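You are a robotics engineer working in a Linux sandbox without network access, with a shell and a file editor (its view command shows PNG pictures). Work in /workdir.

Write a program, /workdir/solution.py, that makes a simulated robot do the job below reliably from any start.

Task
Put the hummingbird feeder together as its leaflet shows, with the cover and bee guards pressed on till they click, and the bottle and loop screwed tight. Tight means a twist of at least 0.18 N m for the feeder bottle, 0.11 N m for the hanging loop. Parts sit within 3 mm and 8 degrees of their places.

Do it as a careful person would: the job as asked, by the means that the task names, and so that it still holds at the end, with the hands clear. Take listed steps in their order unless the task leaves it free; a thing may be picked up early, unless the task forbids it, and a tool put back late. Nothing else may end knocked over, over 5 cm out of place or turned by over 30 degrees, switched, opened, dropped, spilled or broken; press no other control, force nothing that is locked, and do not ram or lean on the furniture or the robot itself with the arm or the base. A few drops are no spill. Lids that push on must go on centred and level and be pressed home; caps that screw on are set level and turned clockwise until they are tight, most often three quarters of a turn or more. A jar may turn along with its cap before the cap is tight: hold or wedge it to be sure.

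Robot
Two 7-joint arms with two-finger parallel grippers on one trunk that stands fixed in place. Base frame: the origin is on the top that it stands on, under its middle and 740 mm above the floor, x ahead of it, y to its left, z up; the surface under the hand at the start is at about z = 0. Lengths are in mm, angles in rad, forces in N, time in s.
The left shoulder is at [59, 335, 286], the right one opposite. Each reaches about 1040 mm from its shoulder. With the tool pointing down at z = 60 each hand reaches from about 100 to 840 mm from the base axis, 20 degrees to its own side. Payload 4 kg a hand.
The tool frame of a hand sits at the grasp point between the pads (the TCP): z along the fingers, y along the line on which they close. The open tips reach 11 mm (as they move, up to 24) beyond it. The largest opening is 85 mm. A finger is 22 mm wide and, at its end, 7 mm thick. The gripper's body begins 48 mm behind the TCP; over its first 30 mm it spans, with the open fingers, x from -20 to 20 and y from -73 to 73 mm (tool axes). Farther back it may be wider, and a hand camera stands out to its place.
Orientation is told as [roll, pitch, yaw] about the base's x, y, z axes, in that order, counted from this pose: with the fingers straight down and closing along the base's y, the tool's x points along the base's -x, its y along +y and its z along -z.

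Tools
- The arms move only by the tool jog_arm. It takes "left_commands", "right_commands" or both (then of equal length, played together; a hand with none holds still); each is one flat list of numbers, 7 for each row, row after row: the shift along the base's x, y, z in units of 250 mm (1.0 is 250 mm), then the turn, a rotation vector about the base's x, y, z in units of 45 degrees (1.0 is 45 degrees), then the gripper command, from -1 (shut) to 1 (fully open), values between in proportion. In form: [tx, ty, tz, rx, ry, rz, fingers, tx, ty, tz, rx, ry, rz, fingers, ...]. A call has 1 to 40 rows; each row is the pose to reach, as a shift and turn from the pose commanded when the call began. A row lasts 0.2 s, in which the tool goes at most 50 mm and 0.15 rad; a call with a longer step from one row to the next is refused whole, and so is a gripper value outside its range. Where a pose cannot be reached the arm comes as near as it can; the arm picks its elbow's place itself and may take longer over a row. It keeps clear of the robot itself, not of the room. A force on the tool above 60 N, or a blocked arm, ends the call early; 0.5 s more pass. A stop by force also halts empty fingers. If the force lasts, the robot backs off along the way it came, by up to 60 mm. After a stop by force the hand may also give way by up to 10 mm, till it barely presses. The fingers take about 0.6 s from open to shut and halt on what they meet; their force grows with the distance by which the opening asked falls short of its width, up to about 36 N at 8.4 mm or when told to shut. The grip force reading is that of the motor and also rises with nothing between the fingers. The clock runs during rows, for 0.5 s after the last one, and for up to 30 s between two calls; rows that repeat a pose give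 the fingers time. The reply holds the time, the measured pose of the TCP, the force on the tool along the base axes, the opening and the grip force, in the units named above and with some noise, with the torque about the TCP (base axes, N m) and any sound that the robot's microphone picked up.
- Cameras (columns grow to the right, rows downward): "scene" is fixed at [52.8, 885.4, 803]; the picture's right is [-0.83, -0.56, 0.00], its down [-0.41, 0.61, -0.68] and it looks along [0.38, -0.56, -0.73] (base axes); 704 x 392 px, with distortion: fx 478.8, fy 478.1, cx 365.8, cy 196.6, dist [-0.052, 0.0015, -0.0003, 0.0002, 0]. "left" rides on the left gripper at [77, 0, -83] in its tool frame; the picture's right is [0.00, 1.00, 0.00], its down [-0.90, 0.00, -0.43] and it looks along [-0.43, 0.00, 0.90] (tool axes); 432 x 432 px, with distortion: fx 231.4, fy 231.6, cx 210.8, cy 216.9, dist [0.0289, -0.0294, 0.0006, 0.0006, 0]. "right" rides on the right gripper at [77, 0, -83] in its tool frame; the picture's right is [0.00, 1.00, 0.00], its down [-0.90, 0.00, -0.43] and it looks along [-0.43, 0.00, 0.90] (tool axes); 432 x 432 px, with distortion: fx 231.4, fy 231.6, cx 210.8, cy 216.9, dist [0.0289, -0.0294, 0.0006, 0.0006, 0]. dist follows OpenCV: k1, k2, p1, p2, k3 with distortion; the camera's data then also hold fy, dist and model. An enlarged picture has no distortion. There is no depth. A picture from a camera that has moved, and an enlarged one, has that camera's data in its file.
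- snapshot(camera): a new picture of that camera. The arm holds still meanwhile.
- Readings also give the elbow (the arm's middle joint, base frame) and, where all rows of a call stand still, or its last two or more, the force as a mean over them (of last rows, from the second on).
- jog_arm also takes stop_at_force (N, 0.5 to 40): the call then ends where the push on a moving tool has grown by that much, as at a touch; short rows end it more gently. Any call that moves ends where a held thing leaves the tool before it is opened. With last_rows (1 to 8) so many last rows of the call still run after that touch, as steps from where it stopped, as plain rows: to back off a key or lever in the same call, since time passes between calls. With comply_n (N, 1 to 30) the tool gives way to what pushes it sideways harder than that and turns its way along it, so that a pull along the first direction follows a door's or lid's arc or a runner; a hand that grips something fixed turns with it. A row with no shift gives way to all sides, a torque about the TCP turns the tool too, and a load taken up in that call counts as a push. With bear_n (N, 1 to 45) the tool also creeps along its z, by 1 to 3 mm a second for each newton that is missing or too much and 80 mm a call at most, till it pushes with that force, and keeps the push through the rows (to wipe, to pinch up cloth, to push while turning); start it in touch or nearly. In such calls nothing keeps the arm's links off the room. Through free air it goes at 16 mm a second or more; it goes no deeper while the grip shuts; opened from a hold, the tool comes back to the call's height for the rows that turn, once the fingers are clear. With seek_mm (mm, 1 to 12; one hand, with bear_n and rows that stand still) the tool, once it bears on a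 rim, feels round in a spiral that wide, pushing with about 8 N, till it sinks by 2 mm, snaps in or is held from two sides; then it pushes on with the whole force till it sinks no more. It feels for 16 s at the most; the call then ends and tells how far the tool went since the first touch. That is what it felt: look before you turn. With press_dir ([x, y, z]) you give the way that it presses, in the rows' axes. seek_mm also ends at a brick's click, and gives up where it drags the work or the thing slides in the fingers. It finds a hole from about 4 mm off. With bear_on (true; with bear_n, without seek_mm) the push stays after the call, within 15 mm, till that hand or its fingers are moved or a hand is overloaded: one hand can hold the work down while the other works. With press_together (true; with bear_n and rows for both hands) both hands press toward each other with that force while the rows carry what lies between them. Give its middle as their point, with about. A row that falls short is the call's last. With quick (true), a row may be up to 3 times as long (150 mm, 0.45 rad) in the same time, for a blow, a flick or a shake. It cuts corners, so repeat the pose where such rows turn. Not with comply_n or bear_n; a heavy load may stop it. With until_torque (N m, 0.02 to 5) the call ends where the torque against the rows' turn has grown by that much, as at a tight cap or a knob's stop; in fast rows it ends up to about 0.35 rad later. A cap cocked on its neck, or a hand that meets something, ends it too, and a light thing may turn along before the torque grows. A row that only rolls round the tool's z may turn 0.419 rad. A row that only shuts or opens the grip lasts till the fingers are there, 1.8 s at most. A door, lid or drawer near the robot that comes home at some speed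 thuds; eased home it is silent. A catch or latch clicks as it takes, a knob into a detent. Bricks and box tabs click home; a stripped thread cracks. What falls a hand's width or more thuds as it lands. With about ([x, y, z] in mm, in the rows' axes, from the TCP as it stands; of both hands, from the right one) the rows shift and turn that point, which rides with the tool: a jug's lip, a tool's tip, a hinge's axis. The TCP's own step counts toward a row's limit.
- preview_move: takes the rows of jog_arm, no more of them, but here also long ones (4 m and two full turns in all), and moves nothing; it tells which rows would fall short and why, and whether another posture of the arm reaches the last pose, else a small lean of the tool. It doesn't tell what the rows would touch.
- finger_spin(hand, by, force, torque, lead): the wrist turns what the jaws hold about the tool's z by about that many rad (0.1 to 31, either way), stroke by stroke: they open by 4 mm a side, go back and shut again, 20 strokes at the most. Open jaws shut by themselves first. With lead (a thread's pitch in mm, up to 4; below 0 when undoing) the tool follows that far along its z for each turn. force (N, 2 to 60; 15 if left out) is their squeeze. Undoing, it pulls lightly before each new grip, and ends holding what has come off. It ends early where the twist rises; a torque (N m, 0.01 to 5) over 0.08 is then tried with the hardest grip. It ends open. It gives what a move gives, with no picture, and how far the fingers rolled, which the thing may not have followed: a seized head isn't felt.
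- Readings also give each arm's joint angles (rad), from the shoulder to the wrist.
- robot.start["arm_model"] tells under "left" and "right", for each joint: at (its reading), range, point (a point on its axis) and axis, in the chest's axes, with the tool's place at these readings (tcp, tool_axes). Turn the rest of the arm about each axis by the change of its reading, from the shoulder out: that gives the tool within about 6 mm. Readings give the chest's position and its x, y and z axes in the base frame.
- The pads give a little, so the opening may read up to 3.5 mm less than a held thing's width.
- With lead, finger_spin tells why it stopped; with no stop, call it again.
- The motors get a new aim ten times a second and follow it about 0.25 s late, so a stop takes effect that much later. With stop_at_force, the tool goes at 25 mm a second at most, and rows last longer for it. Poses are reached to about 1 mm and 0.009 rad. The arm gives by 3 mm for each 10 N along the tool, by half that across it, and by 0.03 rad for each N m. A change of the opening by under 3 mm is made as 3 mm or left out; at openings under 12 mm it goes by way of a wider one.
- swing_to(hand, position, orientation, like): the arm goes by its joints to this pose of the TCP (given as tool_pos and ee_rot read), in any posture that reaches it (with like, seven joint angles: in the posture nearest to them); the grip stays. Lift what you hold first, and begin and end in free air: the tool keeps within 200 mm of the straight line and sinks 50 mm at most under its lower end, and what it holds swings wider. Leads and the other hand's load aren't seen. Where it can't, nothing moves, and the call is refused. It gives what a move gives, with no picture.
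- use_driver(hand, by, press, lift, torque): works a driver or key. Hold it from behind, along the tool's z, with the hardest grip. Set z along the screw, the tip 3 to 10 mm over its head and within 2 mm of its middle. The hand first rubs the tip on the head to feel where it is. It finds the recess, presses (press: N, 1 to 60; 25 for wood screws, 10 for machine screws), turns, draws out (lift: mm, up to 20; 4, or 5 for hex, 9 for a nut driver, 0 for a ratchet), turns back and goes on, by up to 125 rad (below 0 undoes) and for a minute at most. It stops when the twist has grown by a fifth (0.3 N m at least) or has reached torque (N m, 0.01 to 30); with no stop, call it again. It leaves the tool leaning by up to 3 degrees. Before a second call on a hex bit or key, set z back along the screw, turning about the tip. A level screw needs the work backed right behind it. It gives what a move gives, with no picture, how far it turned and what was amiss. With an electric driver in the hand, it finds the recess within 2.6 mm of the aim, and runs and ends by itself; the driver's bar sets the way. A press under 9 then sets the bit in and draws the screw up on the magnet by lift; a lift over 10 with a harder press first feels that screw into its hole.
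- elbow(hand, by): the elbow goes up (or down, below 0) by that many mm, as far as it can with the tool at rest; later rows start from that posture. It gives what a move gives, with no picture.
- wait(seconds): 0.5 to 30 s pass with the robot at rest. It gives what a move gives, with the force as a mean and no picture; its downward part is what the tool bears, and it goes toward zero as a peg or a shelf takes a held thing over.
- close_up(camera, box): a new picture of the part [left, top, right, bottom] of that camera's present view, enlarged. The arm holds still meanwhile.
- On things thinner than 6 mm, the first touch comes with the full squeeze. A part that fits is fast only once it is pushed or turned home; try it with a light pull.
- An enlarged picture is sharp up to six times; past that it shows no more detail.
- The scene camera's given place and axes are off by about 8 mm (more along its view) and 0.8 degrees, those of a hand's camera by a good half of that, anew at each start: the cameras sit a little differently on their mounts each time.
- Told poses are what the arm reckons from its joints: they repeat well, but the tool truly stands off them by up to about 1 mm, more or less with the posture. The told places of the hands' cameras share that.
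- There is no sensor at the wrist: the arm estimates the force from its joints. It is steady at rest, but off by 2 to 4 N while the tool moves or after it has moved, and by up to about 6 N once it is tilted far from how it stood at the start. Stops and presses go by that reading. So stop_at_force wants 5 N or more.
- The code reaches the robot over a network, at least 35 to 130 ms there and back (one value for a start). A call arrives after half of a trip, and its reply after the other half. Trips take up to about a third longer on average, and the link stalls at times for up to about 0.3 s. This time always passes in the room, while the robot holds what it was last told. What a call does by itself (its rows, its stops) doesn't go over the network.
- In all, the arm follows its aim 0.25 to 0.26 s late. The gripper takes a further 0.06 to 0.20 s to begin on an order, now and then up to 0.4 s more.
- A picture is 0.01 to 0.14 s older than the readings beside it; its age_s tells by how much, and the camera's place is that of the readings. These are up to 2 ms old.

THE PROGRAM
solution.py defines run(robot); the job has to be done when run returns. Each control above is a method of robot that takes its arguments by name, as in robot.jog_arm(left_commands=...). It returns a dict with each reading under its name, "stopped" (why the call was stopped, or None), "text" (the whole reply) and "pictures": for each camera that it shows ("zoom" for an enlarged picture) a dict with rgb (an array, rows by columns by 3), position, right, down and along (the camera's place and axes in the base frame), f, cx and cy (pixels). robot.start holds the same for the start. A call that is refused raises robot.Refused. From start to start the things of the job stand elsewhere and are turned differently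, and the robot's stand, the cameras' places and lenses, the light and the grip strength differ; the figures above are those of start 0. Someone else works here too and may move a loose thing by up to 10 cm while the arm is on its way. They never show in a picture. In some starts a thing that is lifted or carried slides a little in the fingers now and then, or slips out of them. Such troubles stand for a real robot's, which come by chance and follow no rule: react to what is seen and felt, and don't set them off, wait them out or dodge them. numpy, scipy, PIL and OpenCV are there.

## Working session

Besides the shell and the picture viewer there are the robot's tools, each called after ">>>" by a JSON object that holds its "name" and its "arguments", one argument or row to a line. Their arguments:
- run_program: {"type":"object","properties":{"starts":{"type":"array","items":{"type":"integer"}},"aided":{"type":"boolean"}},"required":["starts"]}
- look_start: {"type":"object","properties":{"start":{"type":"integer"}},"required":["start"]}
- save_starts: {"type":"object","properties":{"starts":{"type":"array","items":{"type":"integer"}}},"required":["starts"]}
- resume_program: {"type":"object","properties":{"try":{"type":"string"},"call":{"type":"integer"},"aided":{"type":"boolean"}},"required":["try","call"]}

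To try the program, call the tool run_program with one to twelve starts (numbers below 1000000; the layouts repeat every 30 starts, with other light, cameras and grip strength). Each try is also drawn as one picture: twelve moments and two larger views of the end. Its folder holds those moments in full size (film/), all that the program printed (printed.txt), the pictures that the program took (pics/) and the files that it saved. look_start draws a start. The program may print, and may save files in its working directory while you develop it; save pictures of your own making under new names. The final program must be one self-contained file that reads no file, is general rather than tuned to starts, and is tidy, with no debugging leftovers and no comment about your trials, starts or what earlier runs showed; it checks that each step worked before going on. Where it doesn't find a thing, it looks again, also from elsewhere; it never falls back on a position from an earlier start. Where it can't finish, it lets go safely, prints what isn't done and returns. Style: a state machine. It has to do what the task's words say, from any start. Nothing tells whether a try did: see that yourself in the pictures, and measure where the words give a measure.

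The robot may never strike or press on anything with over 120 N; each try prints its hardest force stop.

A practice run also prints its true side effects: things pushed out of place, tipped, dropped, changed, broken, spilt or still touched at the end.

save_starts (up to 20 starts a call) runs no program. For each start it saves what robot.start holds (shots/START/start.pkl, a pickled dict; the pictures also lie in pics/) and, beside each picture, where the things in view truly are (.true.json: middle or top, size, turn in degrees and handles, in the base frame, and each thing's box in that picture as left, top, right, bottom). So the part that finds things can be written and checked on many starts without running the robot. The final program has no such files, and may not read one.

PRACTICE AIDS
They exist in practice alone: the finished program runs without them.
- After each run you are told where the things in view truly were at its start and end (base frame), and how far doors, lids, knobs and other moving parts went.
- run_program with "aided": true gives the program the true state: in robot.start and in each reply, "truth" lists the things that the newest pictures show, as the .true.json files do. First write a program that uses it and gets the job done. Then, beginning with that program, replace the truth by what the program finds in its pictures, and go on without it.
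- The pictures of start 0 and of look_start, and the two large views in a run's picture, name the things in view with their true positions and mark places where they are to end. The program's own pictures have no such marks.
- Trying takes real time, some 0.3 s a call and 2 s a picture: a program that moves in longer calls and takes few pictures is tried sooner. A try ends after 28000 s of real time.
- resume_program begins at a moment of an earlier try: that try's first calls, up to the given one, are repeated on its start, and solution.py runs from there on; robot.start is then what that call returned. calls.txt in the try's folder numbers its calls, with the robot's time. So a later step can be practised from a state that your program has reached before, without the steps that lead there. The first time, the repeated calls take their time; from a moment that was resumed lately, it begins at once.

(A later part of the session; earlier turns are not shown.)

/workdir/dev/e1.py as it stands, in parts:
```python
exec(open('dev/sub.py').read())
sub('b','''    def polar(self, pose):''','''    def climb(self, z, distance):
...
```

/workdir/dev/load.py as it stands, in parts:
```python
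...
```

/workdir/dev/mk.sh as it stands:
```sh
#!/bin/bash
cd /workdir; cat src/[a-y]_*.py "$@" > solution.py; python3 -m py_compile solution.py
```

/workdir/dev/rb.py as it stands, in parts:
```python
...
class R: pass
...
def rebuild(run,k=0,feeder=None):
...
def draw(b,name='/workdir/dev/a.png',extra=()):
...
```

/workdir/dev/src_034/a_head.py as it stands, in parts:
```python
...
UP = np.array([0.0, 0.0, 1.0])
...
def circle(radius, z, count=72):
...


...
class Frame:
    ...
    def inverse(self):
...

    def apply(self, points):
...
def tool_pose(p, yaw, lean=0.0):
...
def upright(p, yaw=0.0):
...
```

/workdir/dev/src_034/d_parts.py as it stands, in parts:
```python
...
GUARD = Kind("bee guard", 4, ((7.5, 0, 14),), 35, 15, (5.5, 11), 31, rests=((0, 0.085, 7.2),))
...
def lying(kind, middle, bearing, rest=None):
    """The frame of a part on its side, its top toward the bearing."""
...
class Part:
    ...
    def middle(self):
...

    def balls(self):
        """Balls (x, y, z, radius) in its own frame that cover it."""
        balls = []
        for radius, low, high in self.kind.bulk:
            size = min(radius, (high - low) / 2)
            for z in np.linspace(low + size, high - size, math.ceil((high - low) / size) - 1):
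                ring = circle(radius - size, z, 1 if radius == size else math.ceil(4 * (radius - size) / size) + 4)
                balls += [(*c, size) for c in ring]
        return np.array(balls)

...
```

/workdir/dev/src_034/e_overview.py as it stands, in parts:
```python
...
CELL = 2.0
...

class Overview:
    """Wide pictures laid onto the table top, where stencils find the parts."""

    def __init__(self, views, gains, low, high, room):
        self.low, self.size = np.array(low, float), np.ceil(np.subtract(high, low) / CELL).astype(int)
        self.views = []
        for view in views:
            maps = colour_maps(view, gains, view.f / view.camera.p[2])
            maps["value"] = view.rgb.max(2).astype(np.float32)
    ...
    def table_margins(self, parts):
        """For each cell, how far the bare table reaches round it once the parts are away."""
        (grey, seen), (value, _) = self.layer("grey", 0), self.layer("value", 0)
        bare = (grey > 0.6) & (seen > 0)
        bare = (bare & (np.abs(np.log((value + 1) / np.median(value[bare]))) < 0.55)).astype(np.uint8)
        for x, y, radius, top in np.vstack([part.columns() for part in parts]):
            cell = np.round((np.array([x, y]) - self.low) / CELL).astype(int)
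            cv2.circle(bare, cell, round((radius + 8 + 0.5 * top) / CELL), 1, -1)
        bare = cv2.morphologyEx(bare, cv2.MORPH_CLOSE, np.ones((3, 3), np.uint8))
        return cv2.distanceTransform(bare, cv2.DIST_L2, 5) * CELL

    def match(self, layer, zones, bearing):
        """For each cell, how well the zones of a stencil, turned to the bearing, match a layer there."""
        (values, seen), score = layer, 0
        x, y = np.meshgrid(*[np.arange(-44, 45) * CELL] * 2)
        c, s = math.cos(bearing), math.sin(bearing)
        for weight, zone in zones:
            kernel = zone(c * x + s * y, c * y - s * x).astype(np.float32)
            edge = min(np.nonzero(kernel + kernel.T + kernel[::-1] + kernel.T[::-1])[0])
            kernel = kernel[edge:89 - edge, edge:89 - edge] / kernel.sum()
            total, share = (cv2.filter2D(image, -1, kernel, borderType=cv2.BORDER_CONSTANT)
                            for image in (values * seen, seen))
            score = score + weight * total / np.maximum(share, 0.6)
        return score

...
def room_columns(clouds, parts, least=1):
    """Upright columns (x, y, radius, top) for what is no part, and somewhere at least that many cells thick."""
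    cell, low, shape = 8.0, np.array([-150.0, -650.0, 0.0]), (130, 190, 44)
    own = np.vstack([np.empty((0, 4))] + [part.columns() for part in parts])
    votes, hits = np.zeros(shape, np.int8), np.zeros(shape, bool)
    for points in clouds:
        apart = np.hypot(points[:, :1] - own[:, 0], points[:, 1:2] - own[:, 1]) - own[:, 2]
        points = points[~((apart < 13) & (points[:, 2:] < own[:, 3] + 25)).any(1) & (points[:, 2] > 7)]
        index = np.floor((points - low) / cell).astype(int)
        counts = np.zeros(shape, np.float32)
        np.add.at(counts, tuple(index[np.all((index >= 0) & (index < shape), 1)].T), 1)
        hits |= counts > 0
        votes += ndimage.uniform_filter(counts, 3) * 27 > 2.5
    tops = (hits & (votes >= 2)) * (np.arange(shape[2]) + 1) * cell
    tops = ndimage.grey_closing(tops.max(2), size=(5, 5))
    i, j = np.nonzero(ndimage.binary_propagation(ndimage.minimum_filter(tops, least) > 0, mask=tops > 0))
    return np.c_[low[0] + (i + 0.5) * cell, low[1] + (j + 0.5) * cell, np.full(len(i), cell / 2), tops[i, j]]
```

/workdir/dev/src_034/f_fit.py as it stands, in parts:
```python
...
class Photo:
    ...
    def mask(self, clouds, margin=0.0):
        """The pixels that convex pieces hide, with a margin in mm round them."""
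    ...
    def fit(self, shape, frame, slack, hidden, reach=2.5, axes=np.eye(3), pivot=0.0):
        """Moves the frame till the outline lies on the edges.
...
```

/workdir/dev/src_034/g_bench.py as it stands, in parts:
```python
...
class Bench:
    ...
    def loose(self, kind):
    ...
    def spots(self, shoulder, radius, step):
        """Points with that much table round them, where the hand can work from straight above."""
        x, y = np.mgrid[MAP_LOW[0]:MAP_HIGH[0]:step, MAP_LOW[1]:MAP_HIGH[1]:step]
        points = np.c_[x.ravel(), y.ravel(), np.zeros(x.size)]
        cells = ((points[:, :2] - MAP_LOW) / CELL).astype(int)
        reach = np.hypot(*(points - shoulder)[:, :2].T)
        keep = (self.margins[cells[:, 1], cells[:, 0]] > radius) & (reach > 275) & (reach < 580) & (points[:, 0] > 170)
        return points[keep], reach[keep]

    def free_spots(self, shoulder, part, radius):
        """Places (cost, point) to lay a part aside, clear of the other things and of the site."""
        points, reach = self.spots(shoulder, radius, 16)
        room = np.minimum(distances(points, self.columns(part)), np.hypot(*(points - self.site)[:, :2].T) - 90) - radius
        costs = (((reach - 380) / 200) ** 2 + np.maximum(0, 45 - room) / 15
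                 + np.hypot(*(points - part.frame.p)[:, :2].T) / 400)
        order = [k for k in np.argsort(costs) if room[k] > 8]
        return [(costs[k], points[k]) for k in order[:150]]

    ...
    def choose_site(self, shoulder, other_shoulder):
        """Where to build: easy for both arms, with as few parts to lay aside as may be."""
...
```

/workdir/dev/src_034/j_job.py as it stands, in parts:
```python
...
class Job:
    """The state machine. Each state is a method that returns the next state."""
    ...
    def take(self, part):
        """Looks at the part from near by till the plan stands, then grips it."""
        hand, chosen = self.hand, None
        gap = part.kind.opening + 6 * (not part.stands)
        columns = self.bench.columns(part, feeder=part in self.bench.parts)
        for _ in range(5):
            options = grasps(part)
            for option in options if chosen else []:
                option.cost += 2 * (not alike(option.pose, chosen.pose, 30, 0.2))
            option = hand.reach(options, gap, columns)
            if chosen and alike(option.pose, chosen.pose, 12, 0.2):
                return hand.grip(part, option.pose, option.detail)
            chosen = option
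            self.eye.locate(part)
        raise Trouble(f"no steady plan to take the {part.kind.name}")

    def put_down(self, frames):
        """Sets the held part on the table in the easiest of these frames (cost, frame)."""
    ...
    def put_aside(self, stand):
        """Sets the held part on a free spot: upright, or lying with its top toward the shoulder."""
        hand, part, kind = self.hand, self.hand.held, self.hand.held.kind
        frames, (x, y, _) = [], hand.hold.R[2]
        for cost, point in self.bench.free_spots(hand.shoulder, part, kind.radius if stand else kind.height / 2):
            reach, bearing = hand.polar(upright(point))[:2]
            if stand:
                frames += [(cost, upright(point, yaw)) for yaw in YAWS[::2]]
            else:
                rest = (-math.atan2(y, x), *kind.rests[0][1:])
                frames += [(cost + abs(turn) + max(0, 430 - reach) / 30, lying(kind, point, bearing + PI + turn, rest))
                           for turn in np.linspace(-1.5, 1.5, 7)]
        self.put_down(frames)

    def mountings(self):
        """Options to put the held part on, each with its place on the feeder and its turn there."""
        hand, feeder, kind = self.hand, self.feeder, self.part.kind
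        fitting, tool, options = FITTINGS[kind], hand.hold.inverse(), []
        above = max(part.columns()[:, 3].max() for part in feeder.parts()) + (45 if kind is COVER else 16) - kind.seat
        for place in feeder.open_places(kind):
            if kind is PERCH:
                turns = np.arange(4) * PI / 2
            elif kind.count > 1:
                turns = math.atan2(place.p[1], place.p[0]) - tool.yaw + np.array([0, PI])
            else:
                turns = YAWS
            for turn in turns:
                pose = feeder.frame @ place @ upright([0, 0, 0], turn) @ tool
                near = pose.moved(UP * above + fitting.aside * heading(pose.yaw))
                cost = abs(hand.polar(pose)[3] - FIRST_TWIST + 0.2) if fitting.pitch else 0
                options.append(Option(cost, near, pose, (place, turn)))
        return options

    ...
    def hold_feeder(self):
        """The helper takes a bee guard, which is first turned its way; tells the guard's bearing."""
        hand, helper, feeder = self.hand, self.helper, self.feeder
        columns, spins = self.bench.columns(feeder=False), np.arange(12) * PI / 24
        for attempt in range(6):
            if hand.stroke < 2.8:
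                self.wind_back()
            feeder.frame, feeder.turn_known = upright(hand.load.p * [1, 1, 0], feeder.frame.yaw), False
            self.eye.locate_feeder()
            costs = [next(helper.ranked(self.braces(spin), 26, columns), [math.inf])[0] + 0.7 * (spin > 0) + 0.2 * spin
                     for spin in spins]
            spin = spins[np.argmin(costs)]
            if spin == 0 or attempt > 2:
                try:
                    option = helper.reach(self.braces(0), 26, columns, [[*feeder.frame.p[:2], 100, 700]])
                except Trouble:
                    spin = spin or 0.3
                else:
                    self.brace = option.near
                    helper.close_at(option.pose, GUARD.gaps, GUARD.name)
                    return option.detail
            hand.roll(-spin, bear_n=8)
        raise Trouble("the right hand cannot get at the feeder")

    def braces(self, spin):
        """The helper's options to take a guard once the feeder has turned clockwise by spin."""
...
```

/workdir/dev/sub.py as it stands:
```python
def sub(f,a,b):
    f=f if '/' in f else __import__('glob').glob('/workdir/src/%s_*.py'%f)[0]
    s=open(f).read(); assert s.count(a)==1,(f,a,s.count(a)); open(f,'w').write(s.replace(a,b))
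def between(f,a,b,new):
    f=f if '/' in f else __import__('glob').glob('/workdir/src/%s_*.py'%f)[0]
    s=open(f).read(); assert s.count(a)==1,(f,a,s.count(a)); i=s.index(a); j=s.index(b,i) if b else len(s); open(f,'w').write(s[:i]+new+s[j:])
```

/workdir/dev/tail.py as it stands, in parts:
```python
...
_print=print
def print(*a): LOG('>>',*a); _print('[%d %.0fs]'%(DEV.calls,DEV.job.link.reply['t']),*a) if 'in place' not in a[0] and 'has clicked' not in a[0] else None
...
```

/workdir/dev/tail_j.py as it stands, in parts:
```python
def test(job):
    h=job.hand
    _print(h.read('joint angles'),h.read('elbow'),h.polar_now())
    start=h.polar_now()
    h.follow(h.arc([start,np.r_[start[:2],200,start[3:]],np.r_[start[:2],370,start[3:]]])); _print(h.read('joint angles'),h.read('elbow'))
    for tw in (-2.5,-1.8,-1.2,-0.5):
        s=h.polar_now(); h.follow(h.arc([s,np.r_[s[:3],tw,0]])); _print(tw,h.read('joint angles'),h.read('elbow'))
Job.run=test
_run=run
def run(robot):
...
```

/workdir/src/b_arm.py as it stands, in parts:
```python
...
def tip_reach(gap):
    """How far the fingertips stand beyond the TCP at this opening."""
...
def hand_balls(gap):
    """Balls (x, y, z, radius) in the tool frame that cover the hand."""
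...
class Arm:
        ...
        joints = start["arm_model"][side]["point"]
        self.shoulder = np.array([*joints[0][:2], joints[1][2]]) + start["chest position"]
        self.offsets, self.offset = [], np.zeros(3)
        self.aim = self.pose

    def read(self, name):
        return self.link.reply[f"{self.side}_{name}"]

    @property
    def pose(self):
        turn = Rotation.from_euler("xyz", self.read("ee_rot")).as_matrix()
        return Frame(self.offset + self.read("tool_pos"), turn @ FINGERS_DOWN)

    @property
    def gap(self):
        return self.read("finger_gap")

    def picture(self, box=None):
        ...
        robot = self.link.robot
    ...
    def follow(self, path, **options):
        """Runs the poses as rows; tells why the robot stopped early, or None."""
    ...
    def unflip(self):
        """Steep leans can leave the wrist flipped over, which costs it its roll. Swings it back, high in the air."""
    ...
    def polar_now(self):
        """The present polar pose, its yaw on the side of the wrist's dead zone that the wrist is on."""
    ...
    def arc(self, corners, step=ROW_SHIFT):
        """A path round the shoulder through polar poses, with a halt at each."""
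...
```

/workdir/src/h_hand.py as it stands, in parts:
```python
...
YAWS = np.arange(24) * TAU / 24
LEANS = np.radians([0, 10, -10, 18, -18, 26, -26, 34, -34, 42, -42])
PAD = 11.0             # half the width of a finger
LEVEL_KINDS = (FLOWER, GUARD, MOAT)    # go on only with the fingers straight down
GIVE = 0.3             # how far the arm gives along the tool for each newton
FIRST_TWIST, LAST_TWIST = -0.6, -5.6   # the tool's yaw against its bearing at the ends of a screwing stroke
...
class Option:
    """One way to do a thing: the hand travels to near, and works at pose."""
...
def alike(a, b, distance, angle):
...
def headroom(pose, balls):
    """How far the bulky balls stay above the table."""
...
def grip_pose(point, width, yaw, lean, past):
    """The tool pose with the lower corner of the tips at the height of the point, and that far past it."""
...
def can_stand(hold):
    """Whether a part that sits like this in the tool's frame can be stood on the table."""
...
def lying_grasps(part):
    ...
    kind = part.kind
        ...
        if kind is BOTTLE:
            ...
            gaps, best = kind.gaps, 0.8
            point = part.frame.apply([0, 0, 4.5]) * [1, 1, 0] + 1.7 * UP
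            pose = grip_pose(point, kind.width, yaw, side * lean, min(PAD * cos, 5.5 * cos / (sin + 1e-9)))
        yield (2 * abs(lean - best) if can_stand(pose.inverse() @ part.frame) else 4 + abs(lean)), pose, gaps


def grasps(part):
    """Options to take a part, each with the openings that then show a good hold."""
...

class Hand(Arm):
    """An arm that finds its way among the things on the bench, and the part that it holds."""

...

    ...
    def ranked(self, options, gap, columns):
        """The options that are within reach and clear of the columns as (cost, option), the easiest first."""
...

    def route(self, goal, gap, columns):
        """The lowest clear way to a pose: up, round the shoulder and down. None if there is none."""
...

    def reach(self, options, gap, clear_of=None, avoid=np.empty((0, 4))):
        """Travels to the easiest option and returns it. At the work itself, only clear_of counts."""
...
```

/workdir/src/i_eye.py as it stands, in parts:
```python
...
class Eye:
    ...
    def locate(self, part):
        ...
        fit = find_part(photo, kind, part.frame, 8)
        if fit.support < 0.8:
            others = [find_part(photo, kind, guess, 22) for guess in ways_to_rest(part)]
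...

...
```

```bash
cd /workdir; cat > dev/e2.py <<'E'
exec(open('dev/sub.py').read())
between('e','''        for x, y, radius, top in np.vstack([part.columns() for part in parts]):''','''
    def match(''','''        closed = depth_in(depth_in(1 - bare) < 130) >= 130
        for x, y, radius, top in np.vstack([part.columns() for part in parts]):
            cell = np.round((np.array([x, y]) - self.low) / CELL).astype(int)
            cv2.circle(bare, cell, round((radius + 8 + 0.5 * top) / CELL), 1, -1)
        return depth_in(cv2.morphologyEx(bare * closed, cv2.MORPH_CLOSE, np.ones((3, 3), np.uint8)))
''')
sub('e','''class Overview:''','''def depth_in(mask):
    """How far each cell lies inside a mask."""
    return ndimage.distance_transform_edt(mask) * CELL


class Overview:''')
sub('e',"closed = depth_in(depth_in(1 - bare) < 130) >= 130","closed = (depth_in(depth_in(np.pad(1 - bare, 70, constant_values=1)) < 130) > 128)[70:-70, 70:-70]")
sub('g','''        keep = (self.margins[cells[:, 1], cells[:, 0]] > radius) & (reach > 275) & (reach < 580) & (points[:, 0] > 170)
''','''        ahead = points[:, 0] > 170 + 0.4 * np.maximum(0, 100 - points[:, 1])
        keep = (self.margins[cells[:, 1], cells[:, 0]] > radius) & (reach > 275) & (reach < 580) & ahead
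''')
sub('g',"points, reach = self.spots(shoulder, radius, 16)","points, reach = self.spots(shoulder, max(radius + 12, 35), 16)")
sub('i',"if fit.support < 0.8:","if fit.support < 0.9:")
sub('h','''            point = part.frame.apply([0, 0, 4.5]) * [1, 1, 0] + 1.7 * UP
            pose = grip_pose(point, kind.width, yaw, side * lean, min(PAD * cos, 5.5 * cos / (sin + 1e-9)))
''','''            point = part.frame.apply([0, 0, 4.5]) * [1, 1, 0] + 1.7 * UP
            past = 2 * PAD * cos - 7 if lean > 0.45 else min(PAD * cos, 5.5 * cos / (sin + 1e-9))
            pose = grip_pose(point, kind.width, yaw, side * lean, past)
''')
sub('h','''        yield (2 * abs(lean - best) if can_stand(pose.inverse() @ part.frame) else 4 + abs(lean)), pose, gaps
''','''        yield (2 * abs(lean - best) if can_stand(pose.inverse() @ part.frame) else DETOUR + abs(lean)), pose, gaps
''')
sub('h','''GIVE = 0.3 ''','''DETOUR = 4.0           # the cost of a grasp after which a part has to be laid down and taken anew
GIVE = 0.3 ''')
sub('h','''class Hand(Arm):''','''def lookouts(part):
    """Options to look down at a part, for when no way to take it is clear."""
    poses = [tool_pose(part.middle + UP * (part.kind.height / 2 + 75), yaw, lean) for yaw in YAWS[::3] for lean in LEANS[:5]]
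    return [Option(3 * DETOUR + abs(pose.lean), pose, pose) for pose in poses]


class Hand(Arm):''')
sub('h','''    def route(self''','''    def least_cost(self, options, gap, columns):
        return next(self.ranked(options, gap, columns), [math.inf])[0]

    def route(self''')
sub('j','''next(helper.ranked(self.braces(spin), 26, columns), [math.inf])[0] + 0.7 * (spin > 0) + 0.2 * spin
                     for spin in spins]''','''helper.least_cost(self.braces(spin), 26, columns) + 0.7 * (spin > 0) + 0.2 * spin for spin in spins]''')
between('j','''        gap = part.kind.opening + 6 * (not part.stands)
        columns = self.bench.columns(part, feeder=part in''','''            if chosen and alike(option.pose, chosen.pose, 12''','''        columns = self.bench.columns(part, feeder=part in self.bench.parts)
        for _ in range(5):
            options = grasps(part) + ([] if chosen else lookouts(part))
            for option in options if chosen else []:
                option.cost += 2 * (not alike(option.pose, chosen.pose, 30, 0.2))
            option = hand.reach(options, part.opening, columns)
''')
sub('j','''        gap = part.kind.opening + 6 * (not part.stands)
        option = hand.reach([Option(cost, pose.moved''','''        gap = part.opening
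        option = hand.reach([Option(cost, pose.moved''')
sub('d','''    def balls(self):''','''    @property
    def opening(self):
        return self.kind.opening + 6 * (not self.stands)

    def balls(self):''')
between('j','''        """Sets the held part on a free spot''','''    def mountings''','''        """Sets the held part on a free spot: upright, or lying so that it can be stood up from there."""
        hand, part, kind = self.hand, self.hand.held, self.hand.held.kind
        spots = self.bench.free_spots(hand.shoulder, part, kind.radius if stand else kind.height / 2)
        if stand:
            return self.put_down([(cost, upright(point, yaw)) for cost, point in spots for yaw in YAWS[::2]])
        (x, y, _), columns, frames = hand.hold.R[2], self.bench.columns(part), []
        for (cost, point), bearing in itertools.product(spots[::5], YAWS[::2]):
            laid = Part(kind, lying(kind, point, bearing, (-math.atan2(y, x), *kind.rests[0][1:])))
            direct = [option for option in grasps(laid) if option.cost < DETOUR]
            frames.append((cost + min(DETOUR, hand.least_cost(direct, laid.opening, columns)), laid.frame))
        return self.put_down(frames)

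''')
E
python3 dev/e2.py; dev/mk.sh dev/tail.py; cat > dev/t16.py <<'E'
exec(open('/workdir/dev/rb.py').read())
D,b,L,H,views,clouds=rebuild('034_start3',1)
b.choose_site(L.shoulder,H.shoulder); print(b.site)
g=[p for p in b.loose(GUARD) if p.middle[0]>450][0]
cols=b.columns(g); print(g.middle,L.least_cost(grasps(g),31,cols), L.least_cost(lookouts(g),31,cols))
near=cols[np.hypot(*(cols[:,:2]-g.middle[:2]).T)<45]; print(near)
t=time.time(); spots=b.free_spots(L.shoulder,g,7); n=0
for (cost,point),bearing in itertools.product(spots[::5],YAWS[::2]):
    laid=Part(GUARD,lying(GUARD,point,bearing)); direct=[o for o in grasps(laid) if o.cost<DETOUR]
    n+=L.least_cost(direct,37,cols)<2
print(time.time()-t,n,len(spots))
laid=Part(GUARD,lying(GUARD,[400,300],0))
for o in grasps(laid):
    if o.cost<4:
        h=o.pose.inverse()@laid.frame; s=h.inverse()
        print(round(math.degrees(o.pose.lean)),round(o.cost,2),'corners in part frame',s.apply([[-11,0,tip_reach(15)],[11,0,tip_reach(15)]])[:,[0,2]].ravel(),'z',o.pose.apply([[-11,0,tip_reach(15)],[11,0,tip_reach(15)]])[:,2],headroom(o.pose,hand_balls(37)).round())
draw(b,extra=[p[:2] for c,p in spots])
E
python3 dev/t16.py
```

```text
[516.  62.   0.]
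[464. 172.   7.] inf 12.034899973199353
[[438. 170.   4.  16.]
 [438. 178.   4.  16.]
 [446. 170.   4.  16.]
 [446. 178.   4.  16.]
 [446. 186.   4.  16.]
 [446. 194.   4.  16.]
 [454. 194.   4.  24.]
 [462. 194.   4.  24.]
 [470. 194.   4.  24.]
 [470. 202.   4.  16.]
 [470. 210.   4.  16.]
 [478. 194.   4.  24.]
 [478. 202.   4.  16.]
 [478. 210.   4.  16.]
 [486. 194.   4.  24.]
 [486. 202.   4.  24.]
 [486. 210.   4.  16.]
 [494. 194.   4.  32.]
 [494. 202.   4.  32.]
 [502. 186.   4.  16.]
 [502. 194.   4.  48.]]
2.8879764080047607 161 150
45 0.03 corners in part frame [  6.   12.6 -10.8  -1.6] z [ 1.7 17.3] 12.0
53 0.23 corners in part frame [  5.8  10.4 -12.7  -1.4] z [ 1.7 19.2] 12.0
60 0.49 corners in part frame [  5.6   8.  -14.3  -1.3] z [ 1.7 20.8] 10.0
-30 0.55 corners in part frame [-6.3 -2.   6.3 16.1] z [12.7  1.7] 13.0
-38 0.29 corners in part frame [-8.7 -1.8  6.2 14.5] z [15.1  1.7] 13.0
-45 0.03 corners in part frame [-10.8  -1.6   6.   12.6] z [17.3  1.7] 12.0
-53 0.23 corners in part frame [-12.7  -1.4   5.8  10.4] z [19.2  1.7] -4.0
-60 0.49 corners in part frame [-14.3  -1.3   5.6   8. ] z [20.8  1.7] -22.0
```

View /workdir/dev/a.png

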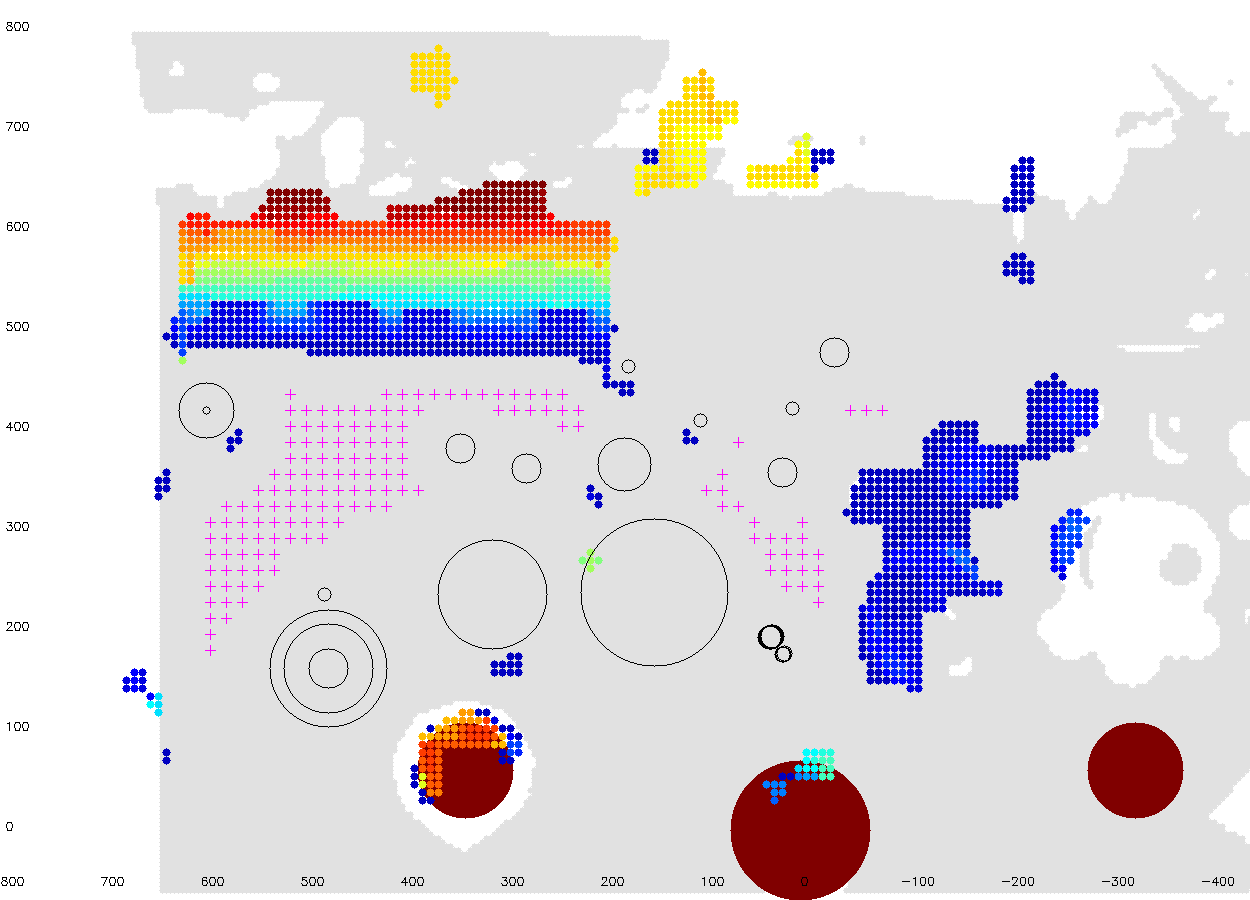

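```bash
cd /workdir; python3 - <<'E'
exec(open('dev/sub.py').read())
sub('e','''    i, j = np.nonzero(ndimage.binary_propagation(ndimage.minimum_filter(tops, least) > 0, mask=tops > 0))
''','''    thick = ndimage.grey_opening(tops, least) > 0
    i, j = np.nonzero(ndimage.binary_propagation(thick, mask=thick | (tops > 2 * cell)))
''')
s=open('dev/tail_j.py').read()
s=s[s.index('_run=run'):]
open('dev/tail_j.py','w').write('''def test(job):
    h=job.hand
    _print(h.read('joint angles'),h.read('elbow'),h.polar_now())
    h.unflip(); _print(h.link.reply['text'][:300],h.read('joint angles'),h.read('elbow'),h.polar_now())
    for tw in (-0.5,-5.6):
        s=h.polar_now(); h.follow(h.arc([s,np.r_[s[:3],tw,0]])); _print(tw,h.read('joint angles'),h.read('elbow'))
Job.run=test
'''+s)
E
dev/mk.sh dev/tail.py dev/tail_j.py
```

```text
(no output)
```

>>> {"name": "resume_program", "arguments": {
  "try": "034_start4",
  "call": 314
}}

```text
start 4: the program ran to its end; ended at 511 s after 4 calls; force stops 0; side effects: none; picture: runs/037_start4/film.png
truly, at the start (base frame, mm): feeder basin middle [317.0, 371.0, 12.0], turned -143.0 degrees; perch ring middle [214.0, 157.0, 12.0], turned 163.0 degrees; feeder flower middle [445.0, 462.0, 5.0], turned -158.0 degrees; feeder flower middle [365.0, 480.0, 5.0], turned 88.0 degrees; feeder flower middle [147.0, 429.0, 5.0], turned 174.0 degrees; feeder flower middle [426.0, 108.0, 5.0], turned 93.0 degrees; ant moat middle [462.0, 299.0, 11.0], turned -78.0 degrees; feeder cover middle [172.0, 567.0, 17.0], turned 32.0 degrees; bee guard middle [197.0, 353.0, 7.0], turned 86.0 degrees; bee guard middle [495.0, 204.0, 7.0], turned 149.0 degrees; bee guard middle [386.0, 185.0, 7.0], turned 37.0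 degrees; bee guard middle [470.0, 142.0, 7.0], turned 63.0 degrees; feeder bottle middle [425.0, 597.0, 28.0], turned -175.0 degrees; hanging loop middle [342.0, 155.0, 10.0], turned -178.0 degrees; feeder leaflet middle [627.0, 447.0, 133.0], turned -93.0 degrees; sealing ring middle [385.0, -20.0, 5.0], turned -90.0 degrees
truly, at the end (base frame, mm): feeder basin middle [304.0, 426.0, 12.0], turned -142.0 degrees; perch ring middle [214.0, 157.0, 12.0], turned 163.0 degrees; feeder flower middle [445.0, 462.0, 5.0], turned -158.0 degrees; feeder flower middle [365.0, 480.0, 5.0], turned 88.0 degrees; feeder flower middle [147.0, 429.0, 5.0], turned 174.0 degrees; feeder flower middle [426.0, 108.0, 5.0], turned 93.0 degrees; ant moat middle [462.0, 299.0, 11.0], turned -78.0 degrees; feeder cover middle [172.0, 567.0, 17.0], turned 32.0 degrees; bee guard middle [404.0, 222.0, 7.0], turned 60.0 degrees; bee guard middle [468.0, 207.0, 7.0], turned 146.0 degrees; bee guard middle [269.0, 307.0, 7.0], turned -103.0 degrees; bee guard middle [484.0, 142.0, 7.0], turned 93.0 degrees; feeder bottle middle [452.0, 623.0, 73.0], turned -96.0 degrees; hanging loop middle [372.0, 158.0, 21.0], turned -31.0 degrees; lid middle [770.0, 30.0, 354.0], turned 170.0 degrees; salad oil bottle middle [770.0, 30.0, 259.0], turned 170.0 degrees
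[1.049, 0.578, 0.757, 2.145, 2.485, -0.661, -2.45] [182.9, 131.0, 635.9] [355.7  -0.5  76.2  -3.2   0. ]
t: 498.4
left_tool_pos: [393.4, 145.8, 419.7]
left_ee_rot: [0.0, 0.002, 2.639]
left_force: [1.2, 1.4, -2.2]
left_moment: [-0.24, 0.18, 0.22]
left_finger_gap: 84.7
left_gripper_force: 0.1
left_joint angles: [0.337, 0.169, -0.206, 1.314, 0.035, 1.66, -0.035]
left_elbow: [127.9, 312.0, 700.9]
right_too [0.337, 0.169, -0.206, 1.314, 0.035, 1.66, -0.035] [127.9, 312.0, 700.9] [380.5  -0.5 419.9  -3.1   0. ]
-0.5 [0.552, 0.159, 0.065, 1.323, -0.01, 1.658, -2.628] [120.0, 299.0, 701.0]
-5.6 [0.105, 0.19, -0.508, 1.309, 0.094, 1.66, 2.365] [137.1, 327.9, 700.1]
```

```bash
cd /workdir; dev/mk.sh dev/tail.py
```

```text
(no output)
```

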